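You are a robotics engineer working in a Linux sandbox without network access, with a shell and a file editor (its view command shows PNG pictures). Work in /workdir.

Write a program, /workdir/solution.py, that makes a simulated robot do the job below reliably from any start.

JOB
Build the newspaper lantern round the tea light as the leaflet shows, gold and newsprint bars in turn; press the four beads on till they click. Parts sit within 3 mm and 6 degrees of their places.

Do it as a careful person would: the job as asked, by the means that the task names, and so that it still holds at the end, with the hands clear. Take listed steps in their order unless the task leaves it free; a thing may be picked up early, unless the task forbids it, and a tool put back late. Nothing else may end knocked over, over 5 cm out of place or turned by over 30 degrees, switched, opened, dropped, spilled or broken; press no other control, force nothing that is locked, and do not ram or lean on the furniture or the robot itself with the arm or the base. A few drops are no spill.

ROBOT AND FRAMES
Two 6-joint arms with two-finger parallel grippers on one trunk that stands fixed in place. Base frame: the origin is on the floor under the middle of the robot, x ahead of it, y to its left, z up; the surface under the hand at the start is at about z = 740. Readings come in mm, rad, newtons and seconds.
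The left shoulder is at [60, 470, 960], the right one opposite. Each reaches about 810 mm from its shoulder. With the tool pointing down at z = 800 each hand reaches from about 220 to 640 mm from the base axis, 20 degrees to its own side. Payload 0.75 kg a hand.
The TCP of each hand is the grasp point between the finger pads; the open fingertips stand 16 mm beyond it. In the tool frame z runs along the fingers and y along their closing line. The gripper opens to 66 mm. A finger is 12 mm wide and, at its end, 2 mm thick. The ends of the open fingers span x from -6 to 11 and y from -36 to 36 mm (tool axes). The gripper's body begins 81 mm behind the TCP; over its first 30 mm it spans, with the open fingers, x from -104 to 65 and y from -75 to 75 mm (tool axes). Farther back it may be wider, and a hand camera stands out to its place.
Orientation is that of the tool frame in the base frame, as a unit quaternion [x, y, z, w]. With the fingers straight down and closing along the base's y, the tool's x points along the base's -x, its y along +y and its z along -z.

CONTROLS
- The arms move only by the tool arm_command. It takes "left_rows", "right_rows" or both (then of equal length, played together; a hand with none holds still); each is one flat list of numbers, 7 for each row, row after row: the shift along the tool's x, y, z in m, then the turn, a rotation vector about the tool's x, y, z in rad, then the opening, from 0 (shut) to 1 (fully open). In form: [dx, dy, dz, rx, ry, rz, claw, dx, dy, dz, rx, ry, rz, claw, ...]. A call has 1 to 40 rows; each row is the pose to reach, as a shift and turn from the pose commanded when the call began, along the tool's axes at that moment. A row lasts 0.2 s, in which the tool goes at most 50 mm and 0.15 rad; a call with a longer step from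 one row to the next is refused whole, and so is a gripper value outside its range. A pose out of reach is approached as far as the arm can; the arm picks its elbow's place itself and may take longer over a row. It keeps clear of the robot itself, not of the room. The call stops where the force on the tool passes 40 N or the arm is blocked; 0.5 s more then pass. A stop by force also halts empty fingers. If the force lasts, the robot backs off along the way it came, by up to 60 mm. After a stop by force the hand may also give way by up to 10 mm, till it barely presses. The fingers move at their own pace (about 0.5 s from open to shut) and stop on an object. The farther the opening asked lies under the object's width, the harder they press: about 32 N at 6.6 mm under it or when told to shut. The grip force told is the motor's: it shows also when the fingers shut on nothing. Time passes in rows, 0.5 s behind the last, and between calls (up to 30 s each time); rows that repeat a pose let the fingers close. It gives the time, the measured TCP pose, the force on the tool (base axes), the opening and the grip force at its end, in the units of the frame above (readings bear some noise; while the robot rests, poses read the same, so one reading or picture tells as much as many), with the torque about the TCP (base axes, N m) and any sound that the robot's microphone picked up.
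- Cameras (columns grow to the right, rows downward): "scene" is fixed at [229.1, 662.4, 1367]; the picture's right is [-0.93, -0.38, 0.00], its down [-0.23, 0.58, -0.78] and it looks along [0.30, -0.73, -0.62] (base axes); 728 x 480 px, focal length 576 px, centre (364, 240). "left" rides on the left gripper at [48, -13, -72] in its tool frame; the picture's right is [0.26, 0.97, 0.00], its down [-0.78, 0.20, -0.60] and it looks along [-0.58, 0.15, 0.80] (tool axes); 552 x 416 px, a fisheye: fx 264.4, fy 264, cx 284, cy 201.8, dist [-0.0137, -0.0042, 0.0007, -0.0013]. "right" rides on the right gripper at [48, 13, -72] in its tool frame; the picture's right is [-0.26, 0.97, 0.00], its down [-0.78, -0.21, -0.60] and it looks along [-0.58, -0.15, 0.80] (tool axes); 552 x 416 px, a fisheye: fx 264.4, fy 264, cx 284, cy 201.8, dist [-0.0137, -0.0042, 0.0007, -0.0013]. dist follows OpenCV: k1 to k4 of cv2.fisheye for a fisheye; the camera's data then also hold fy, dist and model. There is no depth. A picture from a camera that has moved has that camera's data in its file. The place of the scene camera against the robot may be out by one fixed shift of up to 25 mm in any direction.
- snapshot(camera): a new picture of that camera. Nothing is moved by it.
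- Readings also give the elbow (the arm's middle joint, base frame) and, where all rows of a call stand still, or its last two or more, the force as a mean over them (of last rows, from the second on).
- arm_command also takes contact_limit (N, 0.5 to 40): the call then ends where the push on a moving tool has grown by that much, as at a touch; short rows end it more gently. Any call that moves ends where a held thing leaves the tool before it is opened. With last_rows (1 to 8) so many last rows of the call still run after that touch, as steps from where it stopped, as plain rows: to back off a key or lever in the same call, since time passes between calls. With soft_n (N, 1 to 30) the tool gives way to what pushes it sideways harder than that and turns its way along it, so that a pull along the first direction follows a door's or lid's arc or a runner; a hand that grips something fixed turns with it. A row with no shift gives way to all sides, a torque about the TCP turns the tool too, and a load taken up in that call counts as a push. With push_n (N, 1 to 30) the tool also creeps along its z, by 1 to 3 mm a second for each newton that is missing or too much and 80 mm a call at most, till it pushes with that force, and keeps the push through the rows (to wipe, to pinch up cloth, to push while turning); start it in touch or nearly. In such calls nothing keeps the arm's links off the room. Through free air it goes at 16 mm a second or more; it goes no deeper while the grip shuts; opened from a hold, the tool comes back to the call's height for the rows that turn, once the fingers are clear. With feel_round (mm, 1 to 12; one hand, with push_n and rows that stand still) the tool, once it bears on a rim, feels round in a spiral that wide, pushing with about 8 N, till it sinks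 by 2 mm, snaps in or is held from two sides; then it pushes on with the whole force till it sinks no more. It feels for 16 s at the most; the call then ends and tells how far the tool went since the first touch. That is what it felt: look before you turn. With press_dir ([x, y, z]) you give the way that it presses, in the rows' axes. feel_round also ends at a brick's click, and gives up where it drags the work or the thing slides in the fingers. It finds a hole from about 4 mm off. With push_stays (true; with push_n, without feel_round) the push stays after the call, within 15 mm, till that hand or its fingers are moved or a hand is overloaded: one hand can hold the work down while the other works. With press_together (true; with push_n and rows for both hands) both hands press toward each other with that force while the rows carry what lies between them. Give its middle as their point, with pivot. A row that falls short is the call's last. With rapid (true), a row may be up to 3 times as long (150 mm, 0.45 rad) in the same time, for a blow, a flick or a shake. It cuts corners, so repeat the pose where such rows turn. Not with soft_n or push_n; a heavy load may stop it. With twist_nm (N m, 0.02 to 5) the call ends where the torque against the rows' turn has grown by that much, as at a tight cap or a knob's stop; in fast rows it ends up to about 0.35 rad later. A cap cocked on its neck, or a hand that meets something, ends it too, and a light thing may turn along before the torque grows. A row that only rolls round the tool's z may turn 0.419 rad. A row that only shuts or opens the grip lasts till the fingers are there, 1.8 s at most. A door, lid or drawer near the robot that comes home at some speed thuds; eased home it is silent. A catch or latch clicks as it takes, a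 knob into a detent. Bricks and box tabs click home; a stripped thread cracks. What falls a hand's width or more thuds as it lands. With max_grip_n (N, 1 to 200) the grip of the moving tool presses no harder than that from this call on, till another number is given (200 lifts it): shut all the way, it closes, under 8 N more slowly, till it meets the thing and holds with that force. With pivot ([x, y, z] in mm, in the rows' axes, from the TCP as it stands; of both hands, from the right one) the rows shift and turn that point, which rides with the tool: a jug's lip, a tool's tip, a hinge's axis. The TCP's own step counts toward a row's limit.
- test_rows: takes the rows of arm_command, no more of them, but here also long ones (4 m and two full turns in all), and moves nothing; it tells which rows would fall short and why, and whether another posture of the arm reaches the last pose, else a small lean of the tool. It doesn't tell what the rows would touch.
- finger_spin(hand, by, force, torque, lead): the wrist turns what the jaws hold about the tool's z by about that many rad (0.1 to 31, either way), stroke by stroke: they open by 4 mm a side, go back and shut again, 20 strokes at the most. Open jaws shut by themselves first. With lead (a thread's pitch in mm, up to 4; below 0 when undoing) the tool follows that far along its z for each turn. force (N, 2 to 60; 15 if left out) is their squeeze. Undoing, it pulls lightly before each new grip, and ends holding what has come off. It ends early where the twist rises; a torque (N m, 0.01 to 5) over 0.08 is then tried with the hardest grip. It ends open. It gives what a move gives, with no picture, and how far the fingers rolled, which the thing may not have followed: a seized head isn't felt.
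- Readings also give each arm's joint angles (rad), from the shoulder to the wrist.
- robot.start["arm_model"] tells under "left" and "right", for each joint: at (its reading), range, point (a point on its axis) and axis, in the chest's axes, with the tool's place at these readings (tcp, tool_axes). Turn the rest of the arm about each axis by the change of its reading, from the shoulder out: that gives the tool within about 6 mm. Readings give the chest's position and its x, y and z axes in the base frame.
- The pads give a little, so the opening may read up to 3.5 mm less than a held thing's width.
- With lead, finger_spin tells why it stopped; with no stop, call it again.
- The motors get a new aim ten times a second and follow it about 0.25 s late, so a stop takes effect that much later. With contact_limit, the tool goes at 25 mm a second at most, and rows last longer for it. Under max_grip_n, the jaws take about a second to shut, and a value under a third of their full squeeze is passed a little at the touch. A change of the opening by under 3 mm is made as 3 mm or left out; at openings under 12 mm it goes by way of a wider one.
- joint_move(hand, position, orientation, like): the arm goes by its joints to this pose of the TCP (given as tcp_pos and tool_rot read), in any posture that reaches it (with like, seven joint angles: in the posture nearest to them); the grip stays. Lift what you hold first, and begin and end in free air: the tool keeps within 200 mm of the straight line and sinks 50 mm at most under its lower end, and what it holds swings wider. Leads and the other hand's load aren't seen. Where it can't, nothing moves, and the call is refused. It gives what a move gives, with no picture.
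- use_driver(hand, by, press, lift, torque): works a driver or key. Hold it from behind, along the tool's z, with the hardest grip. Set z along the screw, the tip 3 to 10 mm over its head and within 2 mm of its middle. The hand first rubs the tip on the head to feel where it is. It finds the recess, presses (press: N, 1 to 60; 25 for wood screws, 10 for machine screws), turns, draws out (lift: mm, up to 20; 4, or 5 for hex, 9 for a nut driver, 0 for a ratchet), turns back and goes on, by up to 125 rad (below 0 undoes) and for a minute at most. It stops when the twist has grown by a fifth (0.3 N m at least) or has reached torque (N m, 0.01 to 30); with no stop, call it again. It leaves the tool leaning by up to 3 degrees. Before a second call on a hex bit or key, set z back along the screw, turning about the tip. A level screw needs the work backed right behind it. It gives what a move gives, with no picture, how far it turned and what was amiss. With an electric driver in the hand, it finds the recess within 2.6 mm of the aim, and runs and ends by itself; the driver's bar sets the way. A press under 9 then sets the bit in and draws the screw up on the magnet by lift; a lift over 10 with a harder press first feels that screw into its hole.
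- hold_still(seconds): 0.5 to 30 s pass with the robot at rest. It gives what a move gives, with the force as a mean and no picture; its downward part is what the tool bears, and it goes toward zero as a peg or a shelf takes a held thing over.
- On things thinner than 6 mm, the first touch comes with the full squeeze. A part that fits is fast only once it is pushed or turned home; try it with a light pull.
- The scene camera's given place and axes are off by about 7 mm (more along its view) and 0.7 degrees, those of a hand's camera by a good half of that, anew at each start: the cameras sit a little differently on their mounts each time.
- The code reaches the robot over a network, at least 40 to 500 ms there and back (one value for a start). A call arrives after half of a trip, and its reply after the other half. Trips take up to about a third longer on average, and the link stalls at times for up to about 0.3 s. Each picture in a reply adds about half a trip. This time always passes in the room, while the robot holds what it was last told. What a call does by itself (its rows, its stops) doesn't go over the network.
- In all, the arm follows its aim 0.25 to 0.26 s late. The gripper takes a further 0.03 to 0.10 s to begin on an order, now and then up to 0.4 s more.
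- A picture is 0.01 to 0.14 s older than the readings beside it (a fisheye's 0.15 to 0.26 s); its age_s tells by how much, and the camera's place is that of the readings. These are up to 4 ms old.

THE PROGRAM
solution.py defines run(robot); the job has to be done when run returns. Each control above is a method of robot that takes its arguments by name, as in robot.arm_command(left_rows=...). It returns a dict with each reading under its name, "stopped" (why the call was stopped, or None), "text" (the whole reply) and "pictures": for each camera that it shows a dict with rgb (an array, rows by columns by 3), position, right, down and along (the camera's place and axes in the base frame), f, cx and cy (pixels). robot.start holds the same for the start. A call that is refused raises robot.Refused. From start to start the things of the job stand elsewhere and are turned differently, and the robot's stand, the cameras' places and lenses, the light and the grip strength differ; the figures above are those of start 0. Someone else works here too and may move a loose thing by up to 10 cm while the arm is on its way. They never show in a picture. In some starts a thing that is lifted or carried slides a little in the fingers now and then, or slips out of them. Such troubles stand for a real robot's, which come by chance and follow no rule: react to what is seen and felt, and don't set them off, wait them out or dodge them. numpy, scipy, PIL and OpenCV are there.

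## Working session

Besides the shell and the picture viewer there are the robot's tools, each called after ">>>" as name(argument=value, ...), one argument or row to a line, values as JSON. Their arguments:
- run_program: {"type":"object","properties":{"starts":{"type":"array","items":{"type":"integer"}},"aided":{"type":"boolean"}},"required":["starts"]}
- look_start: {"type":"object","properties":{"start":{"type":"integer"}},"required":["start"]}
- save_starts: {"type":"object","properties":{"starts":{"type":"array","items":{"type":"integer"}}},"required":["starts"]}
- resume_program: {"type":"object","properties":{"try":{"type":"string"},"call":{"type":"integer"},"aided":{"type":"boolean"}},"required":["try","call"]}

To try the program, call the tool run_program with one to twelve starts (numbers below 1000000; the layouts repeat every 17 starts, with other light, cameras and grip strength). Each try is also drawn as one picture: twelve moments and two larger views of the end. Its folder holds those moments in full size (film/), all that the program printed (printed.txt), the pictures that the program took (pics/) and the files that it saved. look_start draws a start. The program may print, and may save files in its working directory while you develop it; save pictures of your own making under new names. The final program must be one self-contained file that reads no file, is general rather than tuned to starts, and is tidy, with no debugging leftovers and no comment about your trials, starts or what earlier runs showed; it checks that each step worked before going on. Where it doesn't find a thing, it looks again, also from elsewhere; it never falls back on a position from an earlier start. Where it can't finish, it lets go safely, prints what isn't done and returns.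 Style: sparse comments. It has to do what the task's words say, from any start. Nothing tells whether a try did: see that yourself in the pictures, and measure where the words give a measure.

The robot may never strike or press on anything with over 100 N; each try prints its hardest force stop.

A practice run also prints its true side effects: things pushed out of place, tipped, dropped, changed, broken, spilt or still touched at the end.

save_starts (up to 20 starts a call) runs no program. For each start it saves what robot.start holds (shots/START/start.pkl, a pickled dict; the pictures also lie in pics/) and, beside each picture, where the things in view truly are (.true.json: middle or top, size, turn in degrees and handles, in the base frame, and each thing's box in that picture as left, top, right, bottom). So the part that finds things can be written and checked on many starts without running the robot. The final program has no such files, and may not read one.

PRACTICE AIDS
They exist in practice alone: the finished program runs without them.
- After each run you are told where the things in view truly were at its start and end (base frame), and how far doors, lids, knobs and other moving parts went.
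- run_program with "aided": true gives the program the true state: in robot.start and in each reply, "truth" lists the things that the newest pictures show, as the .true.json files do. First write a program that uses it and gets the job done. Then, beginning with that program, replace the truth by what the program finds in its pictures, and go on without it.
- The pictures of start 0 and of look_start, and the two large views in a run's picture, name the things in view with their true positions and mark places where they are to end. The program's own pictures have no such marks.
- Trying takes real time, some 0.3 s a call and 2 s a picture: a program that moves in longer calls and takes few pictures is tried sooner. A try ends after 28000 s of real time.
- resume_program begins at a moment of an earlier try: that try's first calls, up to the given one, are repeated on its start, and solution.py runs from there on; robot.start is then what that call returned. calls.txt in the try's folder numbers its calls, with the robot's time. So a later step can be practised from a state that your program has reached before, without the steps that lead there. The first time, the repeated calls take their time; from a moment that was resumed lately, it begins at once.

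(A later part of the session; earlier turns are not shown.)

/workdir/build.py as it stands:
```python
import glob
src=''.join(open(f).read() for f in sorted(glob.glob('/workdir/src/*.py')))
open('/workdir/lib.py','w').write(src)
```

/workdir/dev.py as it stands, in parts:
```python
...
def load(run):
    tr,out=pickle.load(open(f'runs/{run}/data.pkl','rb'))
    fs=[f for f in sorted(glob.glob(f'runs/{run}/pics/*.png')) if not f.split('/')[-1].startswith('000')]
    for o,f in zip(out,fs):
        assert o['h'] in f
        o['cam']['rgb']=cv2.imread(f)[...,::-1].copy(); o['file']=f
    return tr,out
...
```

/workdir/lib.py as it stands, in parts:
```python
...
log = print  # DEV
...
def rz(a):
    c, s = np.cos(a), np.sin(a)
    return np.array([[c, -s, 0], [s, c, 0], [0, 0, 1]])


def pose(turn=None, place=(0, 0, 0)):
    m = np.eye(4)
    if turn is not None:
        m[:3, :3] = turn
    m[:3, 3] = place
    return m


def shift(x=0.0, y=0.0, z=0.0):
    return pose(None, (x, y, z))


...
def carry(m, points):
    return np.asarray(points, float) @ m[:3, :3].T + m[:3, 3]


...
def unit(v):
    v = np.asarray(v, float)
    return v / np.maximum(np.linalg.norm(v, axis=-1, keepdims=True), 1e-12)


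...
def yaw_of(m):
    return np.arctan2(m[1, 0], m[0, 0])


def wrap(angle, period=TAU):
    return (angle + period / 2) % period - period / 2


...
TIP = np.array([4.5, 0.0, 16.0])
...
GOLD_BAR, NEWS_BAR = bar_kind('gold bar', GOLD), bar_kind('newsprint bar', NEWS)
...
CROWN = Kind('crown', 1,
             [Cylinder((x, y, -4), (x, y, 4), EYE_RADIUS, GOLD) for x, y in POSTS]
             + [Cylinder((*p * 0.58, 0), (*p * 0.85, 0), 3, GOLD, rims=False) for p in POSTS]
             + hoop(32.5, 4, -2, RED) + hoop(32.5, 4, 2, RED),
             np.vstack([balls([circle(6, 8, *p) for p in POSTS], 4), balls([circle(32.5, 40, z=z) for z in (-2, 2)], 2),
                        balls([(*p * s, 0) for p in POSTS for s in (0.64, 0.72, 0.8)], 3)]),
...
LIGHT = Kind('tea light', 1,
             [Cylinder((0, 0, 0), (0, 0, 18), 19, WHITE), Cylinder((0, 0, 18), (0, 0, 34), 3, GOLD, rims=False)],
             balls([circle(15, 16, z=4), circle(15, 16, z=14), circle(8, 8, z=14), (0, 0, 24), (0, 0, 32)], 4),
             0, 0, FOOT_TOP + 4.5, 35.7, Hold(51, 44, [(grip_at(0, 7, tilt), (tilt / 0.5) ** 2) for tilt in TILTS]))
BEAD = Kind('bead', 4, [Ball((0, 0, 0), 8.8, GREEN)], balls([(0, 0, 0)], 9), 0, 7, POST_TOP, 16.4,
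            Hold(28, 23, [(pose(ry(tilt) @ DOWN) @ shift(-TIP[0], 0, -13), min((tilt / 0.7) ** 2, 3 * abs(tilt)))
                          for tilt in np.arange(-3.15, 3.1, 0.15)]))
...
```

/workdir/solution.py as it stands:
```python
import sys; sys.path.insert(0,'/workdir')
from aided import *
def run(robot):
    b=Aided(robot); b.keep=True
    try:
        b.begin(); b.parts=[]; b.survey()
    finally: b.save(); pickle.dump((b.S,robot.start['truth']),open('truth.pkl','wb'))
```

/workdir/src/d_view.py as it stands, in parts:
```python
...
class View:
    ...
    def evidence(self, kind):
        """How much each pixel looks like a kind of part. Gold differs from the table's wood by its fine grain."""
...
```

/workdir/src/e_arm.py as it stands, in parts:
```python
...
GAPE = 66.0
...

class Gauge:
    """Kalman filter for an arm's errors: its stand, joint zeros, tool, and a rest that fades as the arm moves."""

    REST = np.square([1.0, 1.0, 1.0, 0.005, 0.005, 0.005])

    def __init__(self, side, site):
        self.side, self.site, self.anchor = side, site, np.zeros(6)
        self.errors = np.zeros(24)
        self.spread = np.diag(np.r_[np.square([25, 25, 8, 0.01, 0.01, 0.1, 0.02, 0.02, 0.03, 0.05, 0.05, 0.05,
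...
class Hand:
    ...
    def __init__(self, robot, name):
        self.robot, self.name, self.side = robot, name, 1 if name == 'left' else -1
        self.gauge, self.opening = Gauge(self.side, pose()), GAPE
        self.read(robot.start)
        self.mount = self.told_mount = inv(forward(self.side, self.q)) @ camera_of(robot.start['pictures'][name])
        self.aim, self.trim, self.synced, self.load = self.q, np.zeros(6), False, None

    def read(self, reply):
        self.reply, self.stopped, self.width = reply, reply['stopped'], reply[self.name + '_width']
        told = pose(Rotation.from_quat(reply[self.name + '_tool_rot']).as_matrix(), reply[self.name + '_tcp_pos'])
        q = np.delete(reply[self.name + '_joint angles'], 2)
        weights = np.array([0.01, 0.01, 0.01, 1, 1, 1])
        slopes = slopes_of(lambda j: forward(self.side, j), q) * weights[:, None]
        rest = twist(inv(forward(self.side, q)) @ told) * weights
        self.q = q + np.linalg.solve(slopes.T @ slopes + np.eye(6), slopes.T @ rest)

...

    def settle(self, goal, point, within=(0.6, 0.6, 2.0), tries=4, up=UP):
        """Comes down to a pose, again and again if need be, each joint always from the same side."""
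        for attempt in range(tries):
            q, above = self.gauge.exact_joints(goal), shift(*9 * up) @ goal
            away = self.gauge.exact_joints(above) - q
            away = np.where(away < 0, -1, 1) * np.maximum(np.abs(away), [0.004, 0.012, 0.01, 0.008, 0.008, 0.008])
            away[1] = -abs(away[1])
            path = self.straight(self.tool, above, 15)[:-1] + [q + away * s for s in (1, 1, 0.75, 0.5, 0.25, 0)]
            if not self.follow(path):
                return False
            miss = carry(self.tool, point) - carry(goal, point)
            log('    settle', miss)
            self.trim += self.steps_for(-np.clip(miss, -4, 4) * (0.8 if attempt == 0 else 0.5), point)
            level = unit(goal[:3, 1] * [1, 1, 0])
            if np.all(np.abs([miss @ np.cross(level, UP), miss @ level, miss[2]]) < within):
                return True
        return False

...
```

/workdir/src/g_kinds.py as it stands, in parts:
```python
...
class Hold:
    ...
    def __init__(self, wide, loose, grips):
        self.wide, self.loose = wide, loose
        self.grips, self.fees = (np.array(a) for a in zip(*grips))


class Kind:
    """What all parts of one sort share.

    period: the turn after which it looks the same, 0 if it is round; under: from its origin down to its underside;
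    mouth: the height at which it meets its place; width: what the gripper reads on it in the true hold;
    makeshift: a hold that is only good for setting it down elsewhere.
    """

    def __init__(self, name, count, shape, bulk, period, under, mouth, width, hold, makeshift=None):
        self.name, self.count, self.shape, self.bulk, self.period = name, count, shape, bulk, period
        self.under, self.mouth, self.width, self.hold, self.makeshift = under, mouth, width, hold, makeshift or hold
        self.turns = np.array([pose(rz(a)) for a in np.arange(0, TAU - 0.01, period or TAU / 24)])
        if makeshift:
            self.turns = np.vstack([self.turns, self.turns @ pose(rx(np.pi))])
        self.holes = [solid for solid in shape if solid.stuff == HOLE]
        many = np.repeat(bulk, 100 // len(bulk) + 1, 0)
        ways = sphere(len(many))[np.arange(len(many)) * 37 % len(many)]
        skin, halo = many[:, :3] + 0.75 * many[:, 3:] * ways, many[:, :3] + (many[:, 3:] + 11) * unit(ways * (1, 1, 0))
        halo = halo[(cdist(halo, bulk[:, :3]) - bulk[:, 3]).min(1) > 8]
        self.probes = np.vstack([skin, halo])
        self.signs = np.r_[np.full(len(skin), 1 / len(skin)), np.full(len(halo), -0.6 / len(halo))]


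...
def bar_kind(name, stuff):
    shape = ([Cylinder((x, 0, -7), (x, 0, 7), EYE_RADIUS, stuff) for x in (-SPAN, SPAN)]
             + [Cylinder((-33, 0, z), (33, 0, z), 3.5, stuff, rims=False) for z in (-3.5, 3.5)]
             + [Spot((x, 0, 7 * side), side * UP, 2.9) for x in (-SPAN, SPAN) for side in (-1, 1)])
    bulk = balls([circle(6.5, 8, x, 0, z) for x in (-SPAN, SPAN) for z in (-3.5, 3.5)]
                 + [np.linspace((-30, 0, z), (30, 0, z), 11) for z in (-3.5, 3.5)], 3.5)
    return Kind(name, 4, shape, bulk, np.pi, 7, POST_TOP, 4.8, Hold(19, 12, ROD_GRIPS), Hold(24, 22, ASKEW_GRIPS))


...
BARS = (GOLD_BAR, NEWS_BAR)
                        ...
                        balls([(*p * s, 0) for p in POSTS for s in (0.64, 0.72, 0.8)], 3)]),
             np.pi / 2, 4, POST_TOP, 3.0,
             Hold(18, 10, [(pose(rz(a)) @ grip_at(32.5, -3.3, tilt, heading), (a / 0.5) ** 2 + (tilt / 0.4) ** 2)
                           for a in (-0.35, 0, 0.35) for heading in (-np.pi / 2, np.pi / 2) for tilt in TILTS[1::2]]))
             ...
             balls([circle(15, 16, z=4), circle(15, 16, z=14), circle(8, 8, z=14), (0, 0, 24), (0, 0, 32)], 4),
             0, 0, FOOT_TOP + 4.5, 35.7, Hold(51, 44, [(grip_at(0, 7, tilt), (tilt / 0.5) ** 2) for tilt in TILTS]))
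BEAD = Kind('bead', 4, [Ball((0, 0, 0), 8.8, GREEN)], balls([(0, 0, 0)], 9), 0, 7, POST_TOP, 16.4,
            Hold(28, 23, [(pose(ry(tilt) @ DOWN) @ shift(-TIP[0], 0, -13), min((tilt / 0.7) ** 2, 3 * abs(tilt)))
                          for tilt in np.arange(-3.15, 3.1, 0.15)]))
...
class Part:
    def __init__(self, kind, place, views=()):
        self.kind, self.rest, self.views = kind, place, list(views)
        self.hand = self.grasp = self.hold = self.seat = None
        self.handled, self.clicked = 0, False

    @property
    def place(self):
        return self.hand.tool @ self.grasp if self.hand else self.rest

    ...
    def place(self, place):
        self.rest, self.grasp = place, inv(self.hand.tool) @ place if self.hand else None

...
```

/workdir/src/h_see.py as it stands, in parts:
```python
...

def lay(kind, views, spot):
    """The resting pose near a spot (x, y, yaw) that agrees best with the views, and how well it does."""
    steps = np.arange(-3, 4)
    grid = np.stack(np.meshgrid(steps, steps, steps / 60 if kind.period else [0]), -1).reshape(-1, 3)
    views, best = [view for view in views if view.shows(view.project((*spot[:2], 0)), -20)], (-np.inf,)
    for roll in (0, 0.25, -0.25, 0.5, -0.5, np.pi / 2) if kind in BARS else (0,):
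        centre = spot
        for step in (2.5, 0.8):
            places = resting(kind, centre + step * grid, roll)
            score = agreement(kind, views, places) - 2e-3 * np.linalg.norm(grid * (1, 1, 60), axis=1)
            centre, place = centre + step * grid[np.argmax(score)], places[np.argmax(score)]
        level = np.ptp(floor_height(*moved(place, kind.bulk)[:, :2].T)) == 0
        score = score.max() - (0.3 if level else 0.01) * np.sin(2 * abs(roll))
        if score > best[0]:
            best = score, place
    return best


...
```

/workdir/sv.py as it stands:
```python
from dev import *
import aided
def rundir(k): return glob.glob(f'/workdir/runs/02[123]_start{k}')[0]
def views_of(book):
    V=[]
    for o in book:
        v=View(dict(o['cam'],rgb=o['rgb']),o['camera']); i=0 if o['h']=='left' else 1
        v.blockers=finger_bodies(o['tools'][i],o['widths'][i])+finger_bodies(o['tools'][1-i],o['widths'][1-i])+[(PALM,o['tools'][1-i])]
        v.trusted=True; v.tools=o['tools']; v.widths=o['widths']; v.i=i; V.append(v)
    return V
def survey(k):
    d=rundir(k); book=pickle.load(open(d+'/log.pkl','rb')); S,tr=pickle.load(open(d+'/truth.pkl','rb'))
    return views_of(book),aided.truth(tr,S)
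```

```bash
cd /workdir && head -c 9000 runs/017_start0/printed.txt; ls runs/017_start0 runs/017_start0/film
```

```text
  look left [-2.92  4.09 -0.51 -2.64 -1.21  1.53] 0.94 141
  look right [-2.15 -6.94 -1.12  1.23  2.74 -1.33] 0.93 152
===== tea light [np.float64(1.1)] right [-141.   53.    0.] [ 0.    0.    8.91  0.   -0.4   0.  ]
  look right [-0.16 -5.16 -1.96 -0.05 -0.35 -0.29] 0.9 149
  fit tea light [-0.53 -1.56 -0.    0.   -0.   -0.  ] 0.02 2
      [-139.35   53.04   -0.  ] TRUE bead [-157.  -23.    7.] yaw 141 tilt 0 call 17
TROUBLE a tea light is not where it was
dumped state0_1.pkl 17
time 8.283635139465332
===== tea light [np.float64(1.7)] left [-96. 121.   0.] [0.   0.   8.91 0.   0.4  0.  ]
  look left [ 0.53 -1.6  -0.16 -0.39  0.17  0.08] 1.0 136
  fit tea light [-0.16 -0.28 -0.03 -0.    0.   -0.  ] 0.96 57
      [-96.09 120.69  -0.03] TRUE tea light [-96. 121.   0.] yaw -76 tilt 0 call 20
    settle [ 1.17 -0.38  1.12]
  look left [ 0.31  0.01  0.27  0.01  0.01 -0.01] 1.0 79
  fit tea light [-0.07  0.33 -0.15 -0.01  0.    0.  ] 0.94 82
      [-96.24 120.99  -0.17] TRUE tea light [-96. 121.   0.] yaw -76 tilt 0 call 22
  shut 35.5 [ 0.56  0.79  0.78 -0.12  0.5   0.08]
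  vantage 1.58 [ 0.45  0.86  1.28  1.1   0.92 -0.92]
  look left [ 0.78  0.6   0.12 -0.03 -0.17 -0.02] 0.86 265
  look right [-0.35 -0.43 -0.2   0.1   0.02 -0.07] 0.89 202
  fit tea light [-0.69 -0.27  0.11 -0.27  3.54  0.04] 0.73 75
      [-0.73  0.49 34.54] TRUE tea light [-2.  1. 34.] yaw 30 tilt 1 call 29
  foot [-0.01  0.01 -0.05 -0.    0.01  0.01] part [ -0.73   0.49  34.54  -3.39   1.72 119.08]
    settle [-1.83  1.91 -3.71]
    settle [ 0.58 -1.04  1.11]
    settle [-0.36 -0.2  -2.05]
    settle [ 0.63 -0.67  4.56]
  look left [-0.18 -0.09 -0.01 -0.01 -0.01 -0.02] 0.88 254
  look right [-0.21  0.07  0.05 -0.02 -0.01 -0.02] 0.9 192
  fit tea light [ 0.68  0.23 -0.37  0.16 -2.81 -0.04] 0.81 88
      [-0.64  0.58 30.29] TRUE tea light [ 0.  0. 30.] yaw 30 tilt 4 call 35
  foot [-0.01 -0.03 -0.09  0.    0.01 -0.03] part [ -0.64   0.58  30.29   2.68  -1.63 119.13]
  offset (np.float64(0.4639792570027363), np.float64(13.052196747192724))
  look left [-0.05 -0.    0.24  0.01 -0.   -0.  ] 0.88 249
  look right [-0.04  0.05  0.05 -0.    0.    0.01] 0.84 190
  fit tea light [-0.22 -0.09  0.41 -0.34  1.22  0.04] 0.85 70
      [ 0.09 -0.83 21.25] TRUE tea light [ 0. -1. 21.] yaw 30 tilt 1 call 38
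  foot [-0.01 -0.01 -0.05 -0.    0.01  0.  ] part [  0.09  -0.83  21.25  -1.55   0.12 119.28]
  entered 0.6995533992011149 3.638370237222926 4.5
    settle [ 0.61  0.15 -1.31]
    settle [-0.31 -1.18  2.82]
    settle [ 0.55 -0.29  1.01]
  look left [-0.07  0.06 -0.06 -0.    0.01  0.02] 0.88 254
  look right [ 0.18  0.12 -0.05 -0.01  0.02 -0.01] 0.87 194
  fit tea light [ 0.61  0.13 -0.48  0.28 -2.51 -0.05] 0.73 79
      [-0.62  0.83 26.88] TRUE tea light [ 0.  1. 27.] yaw 30 tilt 2 call 44
  foot [ 0.01  0.01 -0.07 -0.01  0.01  0.02] part [ -0.62   0.83  26.88   2.61  -1.34 119.15]
  offset (np.float64(0.601694820995769), np.float64(9.580700443752605))
  look left [-0.16 -0.24  0.02 -0.01 -0.02 -0.01] 0.88 253
  look right [ 0.09 -0.01 -0.07 -0.    0.   -0.  ] 0.85 197
  fit tea light [ 0.23 -0.57 -0.04 -0.46 -0.45  0.07] 0.84 75
      [ 0.64  0.31 19.98] TRUE tea light [ 0.  0. 21.] yaw 30 tilt 1 call 47
  foot [-0.01  0.02 -0.04 -0.01  0.01  0.03] part [  0.64   0.31  19.98   0.06  -0.62 119.41]
  entered 0.6373282087341187 2.1593198346930507 4.5
  look left [-0.12  0.08  0.17 -0.02  0.02 -0.09] 0.91 285
  look right [-0.08 -0.02  0.07  0.02 -0.01 -0.01] 0.93 237
  fit tea light [-0.35 -0.39 -0.71 -0.11 -0.49 -0.  ] 0.95 63
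      [ 0.51 -0.09 17.25] TRUE tea light [ 0.  0. 18.] yaw 30 tilt 0 call 51
  placed (np.float64(0.5740521569988014), np.float64(-0.5828513009741982))
dumped state0_0.pkl 51
time 95.9433114528656
===== gold bar [np.float64(2.1), np.float64(0.7), np.float64(0.8), np.float64(0.9)] right [-88. -18.   7.] [-9.    0.   -3.55  0.   -0.3   0.  ]
  look right [-1.06 -0.09 -0.04 -0.03 -0.06  0.07] 0.85 168
  fit gold bar [ 0.15  0.6  -0.02 -0.   -0.02 -0.24] 0.69 61
      [-88.59 -17.8    6.98] TRUE gold bar [-88. -18.   7.] yaw 85 tilt 0 call 54
    settle [-0.07  0.2  -0.25]
  look right [ 0.36 -0.23  0.7  -0.    0.04 -0.02] 0.77 76
  fit gold bar [ 0.29  0.04 -0.05 -0.   -0.01 -0.15] 0.62 73
      [-88.6  -17.51   6.93] TRUE gold bar [-88. -18.   7.] yaw 85 tilt 0 call 56
  shut 4.8 [ 0.32 -0.71 -0.98 -0.16  0.02  0.2 ]
  vantage 1.69 [ 1.13  0.61  2.   -2.36  0.9  -1.06]
  look right [ 0.37  0.09 -0.42  0.04 -0.03  0.01] 0.89 246
  look left [-0.33 -0.59  0.43 -0.21 -0.29  0.06] 0.97 278
  fit gold bar [ 0.47  0.29  1.34 -0.24 -0.61 -0.56] 0.75 75
      [-42.38   0.8  111.29] TRUE gold bar [-42.   0. 111.] yaw 90 tilt 1 call 63
  foot [ 0.    0.01 -0.06  0.   -0.    0.  ] part [-42.38   0.8  111.29  -0.11  -0.63  89.15]
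    settle [ 0.23 -0.68 -0.53]
    settle [-0.2   0.04 -0.42]
  look right [ 0.09 -0.11  0.08  0.01  0.   -0.02] 0.86 237
  look left [ 0.12 -0.02 -0.16 -0.03 -0.02 -0.01] 0.95 236
  fit gold bar [-0.12  0.12  0.13 -0.01  0.03  0.09] 0.76 81
      [-43.07   0.73 101.56] TRUE gold bar [-43.   0. 101.] yaw 90 tilt 1 call 67
  foot [ 0.    0.01 -0.04  0.   -0.   -0.01] part [-43.07   0.73 101.56  -0.42   0.1   89.81]
  offset (np.float64(1.516768268757602), np.float64(76.8901726237422))
    settle [ 0.48 -0.52  0.05]
  look right [-0.26 -0.02 -0.36  0.04 -0.03 -0.02] 0.86 237
  look left [ 0.07 -0.03 -0.02 -0.01 -0.01 -0.  ] 0.95 230
  fit gold bar [-0.01  0.06  0.07 -0.1  -0.21  0.1 ] 0.84 96
      [-42.72   0.25 100.51] TRUE gold bar [-42.   0.  99.] yaw 90 tilt 1 call 70
  foot [ 0.01 -0.03 -0.11 -0.    0.   -0.01] part [-42.72   0.25 100.51  -0.33  -0.02  89.44]
  offset (np.float64(0.851928692365934), np.float64(75.78651849617788))
  look right [ 0.2   0.11  0.36 -0.05  0.02  0.02] 0.84 219
  look left [ 0.03 -0.13  0.15  0.02  0.    0.01] 0.95 189
  fit gold bar [-0.49 -0.   -0.01 -0.26  0.98 -0.32] 0.7 96
      [-42.63   0.13  86.67] TRUE gold bar [-42.   0.  86.] yaw 90 tilt 1 call 73
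  foot [ 0.01  0.01 -0.03  0.   -0.   -0.02] part [-42.63   0.13  86.67  -1.19   0.56  89.07]
  entered 1.060145858267489 62.646001545345584 73.0
  look right [ 0.3   0.56  0.61  0.03  0.02 -0.03] 0.87 241
  look left [ 0.13  0.33  0.07 -0.02  0.01 -0.  ] 0.94 250
  fit gold bar [ 0.18 -0.23 -0.26 -0.06  0.03 -0.27] 0.6 59
      [-41.76   0.21  24.7 ] TRUE gold bar [-41.   1.  25.] yaw 90 tilt 0 call 78
  placed (np.float64(0.49470017067894584), np.float64(-0.23663844554278057))
dumped state1_1.pkl 78
time 176.757887840271
===== gold bar [np.float64(8.2), np.float64(5.3), np.float64(3.1)] right [ -95. -105.    7.] [ 0.    0.   -1.48  0.   -0.8   0.  ]
  look right [-0.9  -1.19  0.63  0.37 -0.29  0.07] 0.95 76
  fit gold bar [-1.01  0.35 -0.02 -0.   -0.   -0.09] 0.72 57
      [ -96.01 -104.65    6.98] TRUE gold bar [ -95. -105.    7.] yaw 0 tilt 0 call 80
    settle [-0.85  0.63  0.44]
  look right [ 0.48 -0.28 -0.01 -0.06  0.06 -0.07] 1.0 146
  fit gold bar [ 1.9  -1.02 -0.03  0.02 -0.08  0.29] 0.76 68
      [ -94.11 -105.67    6.95] TRUE gold bar [ -95. -105.    7.] yaw 0 tilt 0 call 82
    settle [ 0.05 -0.31 -0.79]
  look right [-0.1   0.14  0.19  0.01  0.05  0.04] 1.0 133
  fit gold bar [ 0.31 -0.21 -0.1   0.01 -0.1   0.06] 0.87 67
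      [ -93.8  -105.88    6.85] TRUE gold bar [ -95. -105.    7.] yaw 0 tilt 0 call 84
  shut 4.8 [-0.11 -0.31  0.16  0.01 -0.16 -0.19]
  vantage 1.77 [0.46 0.85 0.96 0.94 1.11 1.05]
  look right [ 1.14  0.76 -0.89  0.11  0.1  -0.13] 0.96 185
  look left [ 0.16 -0.28  0.76  0.02 -0.08  0.07] 0.88 249
  fit gold bar [-0.02  0.26  1.26 -0.12 -1.05  0.59] 0.7 69
      [ 42.58  -2.07 110.78] TRUE gold bar [ 43.  -3. 110.] yaw 90 tilt 1 call 91
  foot [ 0.05  0.01  0.01  0.   -0.01 -0.06] part [ 42.58  -2.07 110.78   0.08  -0.79  90.35]
    settle [-0.25 -1.45 -1.61]
    settle [-1.15 -0.9  -4.02]
    settle [0.69 0.15 1.03]
    settle [-1.38  1.51 -0.03]
  look right [-0.18  0.   -0.21  0.03 -0.    0.02] 0.98 175
  look left [ 0.18  0.15  0.08 -0.02  0.   -0.01] 0.88 246
  fit gold bar [-0.18  0.22  0.52  0.12 -0.43 -0.23] 0.75 79
      [ 39.79   2.09 102.97] TRUE gold bar [ 41.   1. 101.] yaw 89 tilt 2 call 97
  foot [ 0.04 -0.05 -0.01  0.   -0.01 -0.08] part [ 39.79   2.09 102.97   0.19  -0.21  89.32]
  offset (np.float64(3.232848886930456), np.float64(78.18468584298495))
    settle [0.77 0.49 0.77]
    settle [-0.13  0.42  0.89]
  look right [ 0.14 -0.04 -0.1   0.01  0.02  0.02] 0.98 176
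  look left [ 0.08 -0.01  0.04  0.    0.    0.01] 0.86 243
  fit gold bar [-0.17  0.07 -0.24  0.15  0.33  0.05] 0.81 83
      [ 41.02   0.8  101.7 ] TRUE gold bar [ 42.   0. 100.] yaw 89 tilt 2 call 101
  foot [ 0.03  0.02 -0.    0.   -0.01 -0.05] part [ 41.02   0.8  101.7   -0.57   0.52  89.51]
  offset (np.float64(1.3447827025328631), np.float64(77.29082982469271))
    settle [ 0.9  -0.88 -0.17]
    settle [-1.42 -1.07 -3.71]
    settle [1.34 0.52 1.8 ]
    settle [-1.28 -0.33  1.66]
  look right [ 0.   -0.2  -0.    0.02  0.    0.02] 0.97 176runs/017_start0:
calls.txt
film
film.png
log.pkl
pics
printed.txt
solution.py
state0_0.pkl
state0_1.pkl
state1_0.pkl
state1_1.pkl
state2_0.pkl
state2_1.pkl
state3_0.pkl
state3_1.pkl
state4_0.pkl
state4_1.pkl
state5_0.pkl
state6_0.pkl
state6_1.pkl
state6_2.pkl
state6_3.pkl

runs/017_start0/film:
00_0s.png
01_28s.png
02_63s.png
03_89s.png
04_131s.png
05_171s.png
06_237s.png
07_295s.png
08_411s.png
09_509s.png
10_670s.png
11_722s.png
```

View /workdir/runs/017_start0/film.png

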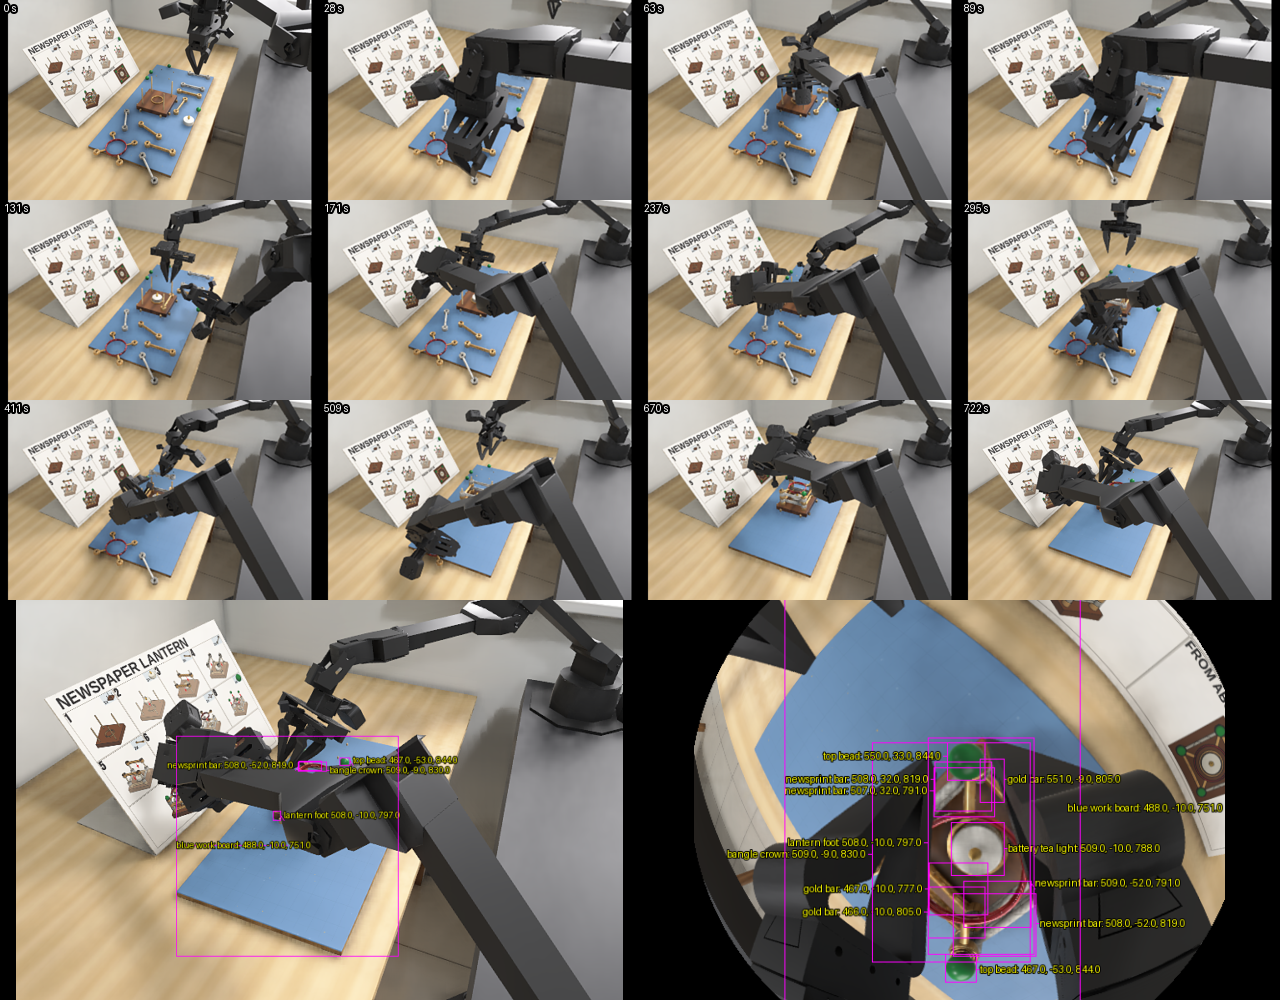

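```bash
cd /workdir && cat runs/020_start0/solution.py; grep -n "=====\|shut\|entered\|placed\|time\|TROUBLE" runs/017_start0/printed.txt | cut -c1-200
```

```text
import sys; sys.path.insert(0,'/workdir')
from aided import *
def run(robot):
    b=Aided(robot); b.restore('/workdir/runs/017_start0/state6_0.pkl')
    try:
        for n,(x,y) in enumerate(POSTS[[0,3,1,2]]):
            bead=min(b.parts,key=lambda p:np.linalg.norm(p.place[:3,3]-(x,y,91)))
            centre=carry(b.foot,(x,y,91)); h=b.hands[0 if y>0 else 1]; c=TIP+(0,0,6.5)
            out=centre-carry(inv(h.gauge.site),(60,h.side*470,0)); a0=np.arctan2(out[1],out[0])
            cands=[(a0+s*np.pi/2,l) for s in (-1,1) for l in np.arange(-.6,.61,.05)]
            tools=np.array([pose(rz(a)@rx(l)@DOWN,centre)@shift(*-c) for a,l in cands])
            cost=b.rate(h,tools,(12,),b.bulk(bead),(-3,15))+np.array([l*l*6 for a,l in cands]); j=np.argmin(cost); g=tools[j]
            print('=====',x,y,h.name,cands[j],np.min(cost),h.gauge.joints(g))
            h.opening=GAPE; b.travel(h,shift(z=30)@g); b.look(h); h.opening=12; h.line(shift(z=8)@g@shift(z=-4),8)
            h.settle(g@shift(z=-4),c,(1,.8,1.2),3); h.line(g,1.5); print('touch',carry(h.tool,c)-centre,h.width,b.say(bead.place))
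            a=h.aim.copy(); tau=-h.slopes(c)[2]/1000; F0=np.array(h.reply[h.name+'_wrist_force'])
            for f in (10,14,18):
                ok=h.send([a+tau*k/np.array([200,200,200,60,60,20]) for k in ([5,f] if f==10 else [f])])
                print(f,carry(h.tool,c)-centre,np.array(h.reply[h.name+'_wrist_force'])-F0,h.width,b.say(bead.place))
                if 'snap' in h.reply['text'] or not ok: break
            h.line(shift(z=30)@g,20); print(b.say(bead.place))
    finally: b.save()
3:===== tea light [np.float64(1.1)] right [-141.   53.    0.] [ 0.    0.    8.91  0.   -0.4   0.  ]
7:TROUBLE a tea light is not where it was
9:time 8.283635139465332
10:===== tea light [np.float64(1.7)] left [-96. 121.   0.] [0.   0.   8.91 0.   0.4  0.  ]
18:  shut 35.5 [ 0.56  0.79  0.78 -0.12  0.5   0.08]
40:  entered 0.6995533992011149 3.638370237222926 4.5
55:  entered 0.6373282087341187 2.1593198346930507 4.5
60:  placed (np.float64(0.5740521569988014), np.float64(-0.5828513009741982))
62:time 95.9433114528656
63:===== gold bar [np.float64(2.1), np.float64(0.7), np.float64(0.8), np.float64(0.9)] right [-88. -18.   7.] [-9.    0.   -3.55  0.   -0.3   0.  ]
71:  shut 4.8 [ 0.32 -0.71 -0.98 -0.16  0.02  0.2 ]
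98:  entered 1.060145858267489 62.646001545345584 73.0
103:  placed (np.float64(0.49470017067894584), np.float64(-0.23663844554278057))
105:time 176.757887840271
106:===== gold bar [np.float64(8.2), np.float64(5.3), np.float64(3.1)] right [ -95. -105.    7.] [ 0.    0.   -1.48  0.   -0.8   0.  ]
118:  shut 4.8 [-0.11 -0.31  0.16  0.01 -0.16 -0.19]
158:  entered 1.0481276482633821 63.48178159253222 73.0
163:  placed (np.float64(0.6288823472476585), np.float64(0.4734921900828404))
165:time 345.02213168144226
166:===== newsprint bar [np.float64(0.8), np.float64(0.5), np.float64(1.9), np.float64(0.5)] right [ -95. -255.    7.] [ 0.    0.   -3.55  0.    0.3   0.  ]
174:  shut 4.8 [ 0.82  0.15 -0.1   0.24  0.33 -0.19]
196:  entered 1.494641399262332 47.717830408431254 59.0
201:  placed (np.float64(1.0016988291037503), np.float64(0.6784433360606528))
203:time 464.8990797996521
204:===== newsprint bar [np.float64(0.8), np.float64(3.8), np.float64(2.0)] left [ 65. 133.   7.] [ 0.    0.   -3.09  0.   -0.4   0.  ]
212:  shut 4.8 [-1.1   0.34  0.25  0.2  -0.2   0.17]
231:  entered 0.6329936841014163 47.56721789456009 59.0
236:  placed (np.float64(0.5008871665855066), np.float64(0.6572471190931992))
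238:time 563.9401116371155
239:===== gold bar [np.float64(2.2), np.float64(0.8)] left [-95. 205.   7.] [ 0.    0.   -3.09  0.    0.4   0.  ]
249:  shut 4.8 [-0.38  0.46 -0.28  0.04 -0.08 -0.03]
271:  entered 0.842955257521955 35.79519924910693 45.0
276:  placed (np.float64(0.5214418151658684), np.float64(-0.3918230365969748))
278:time 650.3627216815948
279:===== gold bar [np.float64(5.9)] left [-34. 147.   7.] [ 0.    0.   -1.16  0.   -0.9   0.  ]
287:  shut 4.8 [-0.63  0.3   2.17  0.09  0.11  0.04]
316:  entered 0.4393944916544365 35.44541962258482 45.0
321:  placed (np.float64(0.9004282693926198), np.float64(0.14435462227528006))
323:time 741.3845934867859
324:===== newsprint bar [np.float64(0.5), np.float64(1.9)] right [ -95. -155.    7.] [ 0.    0.   -3.55  0.    0.3   0.  ]
332:  shut 4.8 [ 0.1   0.65 -0.27  0.02  0.16  0.33]
374:  entered 0.8089819971935831 20.254897296060115 31.0
379:  placed (np.float64(1.1584116051381697), np.float64(-0.5332019122033529))
381:time 864.5103960037231
382:===== newsprint bar [np.float64(1.9)] left [-92. 284.   5.] [ 0.    0.   -3.09  0.    0.4   0.  ]
392:  shut 4.8 [-1.4  -0.09  0.88  0.27  0.14 -0.3 ]
413:  entered 0.6364537480815443 22.285646771275076 31.0
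418:  placed (np.float64(0.965435942879731), np.float64(0.9819497351279907))
420:time 965.6204953193665
421:===== crown [np.float64(1.9)] left [ 33. 253.   4.] [32.5   0.   -1.39  0.31  0.31 -1.55]
431:  shut 3.2 [-0.42  0.19  1.09 -0.57 -0.01  0.64]
463:  entered 0.44802849420303464 8.131015855493203 17.0
468:  placed (np.float64(1.0219878411523362), np.float64(0.20076189706905723))
470:time 1084.6764068603516
471:===== bead [np.float64(0.5), np.float64(0.6), np.float64(0.9), np.float64(1.4)] right [  56. -277.    7.] [ 0.45  0.   -2.97  0.   -0.15  0.  ]
479:  shut 16.5 [ 0.01 -0.1  -0.05 -0.29  0.17  0.18]
499:  entered 1.7785175716683312 6.531742815140575 9.0
504:  placed (np.float64(0.7878997997132823), np.float64(2.1803946792781943))
506:time 1176.610305070877
507:===== bead [np.float64(0.9), np.float64(1.5), np.float64(1.5)] left [-157.  -23.    7.] [ 0.89  0.   -2.87  0.   -0.3   0.  ]
516:  shut 16.5 [ 1.72  0.16  0.48  0.17 -0.04 -0.26]
538:  entered 0.789865821565966 4.086687138044567 9.0
543:  placed (np.float64(1.3412494851874308), np.float64(1.9100288885724552))
545:time 1286.9840989112854
546:===== bead [np.float64(1.6), np.float64(1.6)] right [ 113. -193.    7.] [ 1.3   0.   -2.7   0.   -0.45  0.  ]
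555:  shut 16.3 [ 0.15  0.78 -0.13  0.   -0.32  0.17]
575:  entered 1.6295225045193862 4.172952999483542 9.0
580:  placed (np.float64(0.27614017236805505), np.float64(2.918397057121581))
582:time 1402.2881128787994
583:===== bead [np.float64(4.0)] right [ 108. -141.    7.] [-1.69  0.   -2.48  0.    0.6   0.  ]
591:  shut 16.3 [ 0.16  0.51  0.34  0.09 -0.17  0.2 ]
613:  entered 0.35043870692460977 4.241407561525463 9.0
618:  placed (np.float64(0.3342332184356575), np.float64(2.5367070870670716))
620:time 1541.2881264686584
```

```bash
cd /workdir && cp -r src old/src_b && python - <<'E'
import re
def sub(f,a,b,n=1):
    s=open(f).read(); assert a in s,(f,a); open(f,'w').write(s.replace(a,b,n))
# arm
sub('src/e_arm.py','''class Gauge:''','''def raised(tools, rise):
    """Tool poses drawn back as steeply as the slot between the fingers allows."""
    across, tools = tools[..., :3, 1], tools.copy()
    tools[..., :3, 3] += rise * unit(UP - across * across[..., 2:])
    return tools


class Gauge:''')
sub('src/e_arm.py','tries=4, up=UP):','tries=4):')
sub('src/e_arm.py','shift(*9 * up) @ goal','raised(goal, 9)')
sub('src/e_arm.py','''        self.gauge, self.opening = Gauge(self.side, pose()), GAPE
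''','''        self.gauge, self.opening, self.clicked = Gauge(self.side, pose()), GAPE, False
''')
sub('src/e_arm.py','''        self.reply, self.stopped, self.width = reply, reply['stopped'], reply[self.name + '_width']
''','''        self.reply, self.stopped, self.width = reply, reply['stopped'], reply[self.name + '_width']
        self.clicked |= 'snap' in reply['text'] or 'click' in reply['text']
''')
# kinds
sub('src/g_kinds.py','''    mouth: the height at which it meets its place; width: what the gripper reads on it in the true hold;
    makeshift: a hold that is only good for setting it down elsewhere.''','''    mouth: the height at which it meets its place; width: what the gripper reads on it in the true hold;
    clear: the agreement with pictures that leaves no doubt; makeshift: a hold for setting it down elsewhere.''')
sub('src/g_kinds.py','width, hold, makeshift=None):','width, clear, hold, makeshift=None):')
sub('src/g_kinds.py','''        self.under, self.mouth, self.width, self.hold, self.makeshift = under, mouth, width, hold, makeshift or hold
''','''        self.under, self.mouth, self.width, self.clear = under, mouth, width, clear
        self.hold, self.makeshift = hold, makeshift or hold
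''')
sub('src/g_kinds.py','POST_TOP, 4.8, Hold','POST_TOP, 4.8, 0.62, Hold')
sub('src/g_kinds.py','POST_TOP, 3.0,\n','POST_TOP, 3.0, 0.4,\n')
sub('src/g_kinds.py','35.7, Hold','35.7, 0.55, Hold')
sub('src/g_kinds.py','POST_TOP, 16.4,\n','POST_TOP, 16.4, 0.44,\n')
sub('src/g_kinds.py','''    def __init__(self, kind, place, views=()):
        self.kind, self.rest, self.views = kind, place, list(views)
        self.hand = self.grasp = self.hold = self.seat = None
        self.handled, self.clicked = 0, False
''','''    def __init__(self, kind):
        self.kind, self.rest, self.views = kind, pose(), []
        self.hand = self.grasp = self.seat = None
        self.handled, self.misses, self.studied, self.done = 0, 0, False, False
''')
# see
sub('src/h_see.py','''def lay(kind, views, spot):
    """The resting pose near a spot (x, y, yaw) that agrees best with the views, and how well it does."""''','''def spot_of(place):
    return np.r_[place[:2, 3], yaw_of(place)]


def roll_of(place):
    return np.arctan2(place[2, 1], place[2, 2])


def lay(kind, views, spot, rolls=(0, 0.25, -0.25, 0.5, -0.5, np.pi / 2)):
    """How well the best resting pose near a spot (x, y, yaw) agrees with the views, and that pose."""''')
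sub('src/h_see.py','for roll in (0, 0.25, -0.25, 0.5, -0.5, np.pi / 2) if kind in BARS else (0,):','for roll in rolls if kind in BARS else (0,):')
E
python - <<'E'
import pickle
s=pickle.load(open('/workdir/shots/0/start.pkl','rb'))
print(s.keys()); print(s['text'][:300] if 'text' in s else None)
E
grep -n "snap" runs/020_start0/calls.txt | head -3; head -c 600 runs/020_start0/calls.txt; python - <<'E'
import pickle
b=pickle.load(open('/workdir/runs/017_start0/log.pkl','rb')); print(len(b), b[5].keys(), b[5]['parts'][:1])
import glob; print(len(glob.glob('/workdir/runs/017_start0/pics/*.png')), sorted(glob.glob('/workdir/runs/017_start0/pics/*.png'))[:10])
E
```

```text
dict_keys(['stopped', 'text', 'time_s', 'left_tcp_pos', 'left_tool_rot', 'left_wrist_force', 'left_moment', 'left_width', 'left_grip_force', 'left_joint angles', 'left_elbow', 'right_tcp_pos', 'right_tool_rot', 'right_wrist_force', 'right_moment', 'right_width', 'right_grip_force', 'right_joint angles', 'right_elbow', 'chest position', 'chest axes', 'pictures', 'arm_model'])
time_s: 0.0
left_tcp_pos: [334.2, 116.4, 1039.9]
left_tool_rot: [0.0, 1.0, 0.004, -0.003]
left_wrist_force: [0.1, 0.0, -0.2]
left_moment: [0.02, 0.03, 0.03]
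left_width: 65.9
left_grip_force: 0.1
left_joint angles: [0.911, 0.318, 0.0, 1.208, 0.0, 1.628, 0.909]
left_elbow: [151.9, 351.0, 1225.9]
right
4:4 4.6 s snapshot
6:6 6.2 s snapshot
7:7 6.7 s snapshot
1 0.9 s joint_move
2 3.1 s arm_command
3 4.3 s arm_command
4 4.6 s snapshot
5 6.0 s arm_command
6 6.2 s snapshot
7 6.7 s snapshot
8 8.0 s joint_move
9 10.6 s arm_command
10 11.7 s arm_command
11 12.1 s snapshot
12 13.4 s arm_command
13 13.7 s snapshot
14 14.2 s snapshot
15 18.1 s arm_command
16 21.9 s arm_command
17 22.1 s snapshot
18 28.1 s arm_command
19 33.5 s arm_command
20 33.8 s snapshot
21 36.4 s arm_command
22 36.8 s snapshot
23 38.8 s arm_command
24 40.2 s arm_command
25 45.2 s arm_command
26 50.7 s arm_command
27 52.9 s arm_command
28 53.2 s snapshot
29 53.7 s snapshot
30 56.2 s arm_162 dict_keys(['tag', 'h', 'cam', 'camera', 'tools', 'widths', 'truth', 'parts']) [('gold bar', array([[ -0.93358043,  -0.35836795,   0.        , -34.        ],
       [  0.35836795,  -0.93358043,   0.        , 147.        ],
       [  0.        ,   0.        ,   1.        ,   7.        ],
       [  0.        ,   0.        ,   0.        ,   1.        ]]), False)]
169 ['/workdir/runs/017_start0/pics/000_left.png', '/workdir/runs/017_start0/pics/000_right.png', '/workdir/runs/017_start0/pics/000_scene.png', '/workdir/runs/017_start0/pics/004_left.png', '/workdir/runs/017_start0/pics/007_left.png', '/workdir/runs/017_start0/pics/008_left.png', '/workdir/runs/017_start0/pics/013_right.png', '/workdir/runs/017_start0/pics/015_right.png', '/workdir/runs/017_start0/pics/016_right.png', '/workdir/runs/017_start0/pics/020_right.png']
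```

```bash
cd /workdir && python build.py && cat > aided.py <<'E'
# dev scaffolding: truth, logging
import sys,pickle,time; sys.path.insert(0,'/workdir')
import lib
from lib import *
np.set_printoptions(precision=2,suppress=True,linewidth=200)
KIND={'gold bar':GOLD_BAR,'newsprint bar':NEWS_BAR,'bangle crown':CROWN,'battery tea light':LIGHT,'top bead':BEAD}
BYNAME={k.name:k for k in KIND.values()}
def truth(tr,S): return [(KIND[t['name']],pose(rz(np.radians(t['yaw'])),np.array(t['centre'])-S[:3,3]+[0,0,{LIGHT:-18}.get(KIND[t['name']],0)]),t['tilt']) for t in tr if t['name'] in KIND]
E
cat > t27.py <<'E'
from sv import *
book=pickle.load(open('runs/017_start0/log.pkl','rb'))
fs=[f for f in sorted(glob.glob('runs/017_start0/pics/*.png')) if not f.split('/')[-1].startswith('000')]
fs=[f for i,f in enumerate(fs)]
# drop calibration shots
print(fs[:6],[o['h'] for o in book[:6]])
fs=['runs/017_start0/pics/000_left.png','runs/017_start0/pics/000_right.png']+fs[len(fs)-len(book)+2:]
S=shift(508,-10,752)
for o,f in zip(book,fs):
    assert o['h'] in f
    o['rgb']=cv2.imread(f)[...,::-1].copy(); o['file']=f
pickle.dump(book,open('runs/017_start0/log_rgb.pkl','wb'))
for n,o in enumerate(book[2:],2):
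    if any(p[2] for p in o['parts']): continue
    i=int(o['h']=='right'); tip=carry(o['tools'][i],TIP)
    c=[(np.linalg.norm((p[1][:3,3]-tip)[:2]),p) for p in o['parts']]; d,(name,place,_)=min(c,key=lambda a:a[0])
    if d>40 or place[2,3]>12 or tip[2]>70: continue
    v=views_of([o])[0]; kind=aided.BYNAME[name]
    sc,p=lay(kind,[v],spot_of(place),(0,))
    T=[t for t in aided.truth(o['truth'],S) if t[0] is kind]
    e=min((p[:3,3]-t[1][:3,3] for t in T),key=np.linalg.norm) if T else None
    print(n,name,'tipz %.0f'%tip[2],'score %.2f'%sc,'vs fit',p[:3,3]-place[:3,3],'%.1f'%np.degrees(wrap(yaw_of(p)-yaw_of(place),kind.period or 1e-6)),'vs true',e,'off: %.2f'%lay(kind,[v],spot_of(place)+(25,20,0),(0,))[0])
E
python t27.py
```

```text
['runs/017_start0/pics/004_left.png', 'runs/017_start0/pics/007_left.png', 'runs/017_start0/pics/008_left.png', 'runs/017_start0/pics/013_right.png', 'runs/017_start0/pics/015_right.png', 'runs/017_start0/pics/016_right.png'] ['left', 'right', 'right', 'left', 'left', 'left']
2 tea light tipz 51 score 0.38 vs fit [9.9 9.9 0. ] -0.0 vs true [-35.1 -58.1   0. ] off: 0.72
3 tea light tipz 51 score 0.82 vs fit [0.8 1.7 0. ] -0.0 vs true [0.8 1.7 0. ] off: 0.20
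4 tea light tipz 9 score 0.88 vs fit [0.   2.5  0.03] -0.0 vs true [-0.09  2.19  0.  ] off: 0.19
17 gold bar tipz 46 score 1.33 vs fit [-0.8  0.   0. ] -0.8 vs true [-0.8  0.   0. ] off: 0.19
18 gold bar tipz 3 score 1.05 vs fit [ 0.   -0.8   0.02] -0.0 vs true [-0.59 -0.6   0.  ] off: 0.42
29 gold bar tipz 51 score 1.11 vs fit [-0.8  0.   0. ] -0.8 vs true [-0.8  0.   0. ] off: -0.14
30 gold bar tipz 6 score 0.51 vs fit [ 7.5  -5.8   0.02] 0.9 vs true [ 6.49 -5.45  0.  ] off: -0.01
31 gold bar tipz 5 score 0.59 vs fit [ 9.1  -1.7   0.05] -0.8 vs true [ 9.99 -2.37  0.  ] off: -0.01
44 newsprint bar tipz 44 score 1.57 vs fit [-0.8  0.   0. ] 0.0 vs true [-0.8  0.   0. ] off: -0.24
45 newsprint bar tipz 3 score 1.74 vs fit [0.   0.   0.01] 2.4 vs true [-0.41  0.09  0.  ] off: 0.05
54 newsprint bar tipz 45 score 1.67 vs fit [-0.8  1.7  0. ] 0.0 vs true [-0.8  1.7  0. ] off: -0.15
55 newsprint bar tipz 4 score 1.26 vs fit [-0.9   0.8   0.01] 0.8 vs true [-0.76  1.25  0.  ] off: -0.02
64 gold bar tipz 46 score 1.47 vs fit [0.  0.8 0. ] -0.8 vs true [0.  0.8 0. ] off: -0.04
65 gold bar tipz 4 score 1.52 vs fit [0.   0.   0.06] 0.0 vs true [-0.36  0.77  0.  ] off: -0.08
74 gold bar tipz 50 score 0.56 vs fit [0.  0.8 0. ] -0.8 vs true [0.  0.8 0. ] off: -0.12
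75 gold bar tipz 7 score 0.48 vs fit [ 9.9  -5.    0.02] -0.8 vs true [ 8.63 -4.43  0.  ] off: 0.12
86 newsprint bar tipz 44 score 1.59 vs fit [-0.8  0.   0. ] 0.0 vs true [-0.8  0.   0. ] off: -0.24
87 newsprint bar tipz 3 score 1.40 vs fit [ 0.8 -0.8 -0. ] 0.0 vs true [ 0.51 -0.72  0.  ] off: -0.07
100 newsprint bar tipz 44 score 1.58 vs fit [-0.8   1.6   0.35] 0.8 vs true [-0.8   0.6   0.35] off: -0.14
101 newsprint bar tipz 3 score 1.75 vs fit [-2.5   0.8   0.76] -1.6 vs true [-0.69 -0.67  0.77] off: -0.17
110 crown tipz 46 score 0.57 vs fit [0.8 0.  0. ] 0.8 vs true [0.8 0.  0. ] off: 0.04
111 crown tipz 4 score 0.55 vs fit [0.   0.8  0.03] 0.8 vs true [-0.16  0.91  0.  ] off: 0.04
122 bead tipz 50 score 0.67 vs fit [2.5 0.  0. ] 0.0 vs true [ 2.5  0.  -1. ] off: 0.01
123 bead tipz 4 score 0.81 vs fit [0.1  1.6  0.02] 0.0 vs true [ 0.7  1.4 -1. ] off: 0.01
132 bead tipz 46 score 0.70 vs fit [ 0.8 -0.8  0. ] 0.0 vs true [ 0.8 -0.8 -1. ] off: 0.00
133 bead tipz 5 score 0.69 vs fit [1.7  0.   0.02] 0.0 vs true [ 1.66 -0.48 -1.  ] off: 0.01
142 bead tipz 45 score 0.68 vs fit [1.7 1.7 0. ] 0.0 vs true [ 1.7  1.7 -1. ] off: 0.37
143 bead tipz 4 score 0.73 vs fit [1.6  1.7  0.01] 0.0 vs true [ 3.38  1.37 -1.  ] off: 0.58
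152 bead tipz 46 score 0.69 vs fit [ 1.6 -0.8  0. ] 0.0 vs true [ 1.6 -0.8 -1. ] off: 0.00
153 bead tipz 5 score 0.85 vs fit [ 1.6  -0.9   0.02] 0.0 vs true [ 1.75 -0.69 -1.  ] off: 0.00
```

```bash
cd /workdir && cat mont.py && cat > t28.py <<'E'
from sv import *
book=pickle.load(open('runs/017_start0/log_rgb.pkl','rb'))
ims=[]
for n,kind in ((2,LIGHT),(30,GOLD_BAR),(74,GOLD_BAR)):
    o=book[n]; v=views_of([o])[0]
    ims.append(np.vstack([o['rgb'][...,::-1],np.dstack([v.evidence(kind)*255]*2+[v.free*120]).astype('u1')]))
cv2.imwrite('v/a.png',np.hstack(ims))
E
python t28.py
```

```text
import sys, cv2, numpy as np
def mont(files, cols, out, scale=1.0, labels=None):
    ims=[cv2.imread(f) if isinstance(f,str) else f for f in files]
    h=max(i.shape[0] for i in ims); w=max(i.shape[1] for i in ims)
    rows=(len(ims)+cols-1)//cols
    M=np.zeros((rows*h,cols*w,3),np.uint8)
    for k,i in enumerate(ims):
        i=i.copy()
        if labels: cv2.putText(i,str(labels[k]),(5,20),0,0.7,(0,0,255),2)
        M[k//cols*h:k//cols*h+i.shape[0],k%cols*w:k%cols*w+i.shape[1]]=i
    if scale!=1: M=cv2.resize(M,None,fx=scale,fy=scale,interpolation=cv2.INTER_AREA if scale<1 else cv2.INTER_CUBIC)
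    cv2.imwrite(out,M)
if __name__=='__main__':
    mont(sys.argv[4:],int(sys.argv[2]),sys.argv[1],float(sys.argv[3]),[f.split('/')[-1][:-4] for f in sys.argv[4:]])
```

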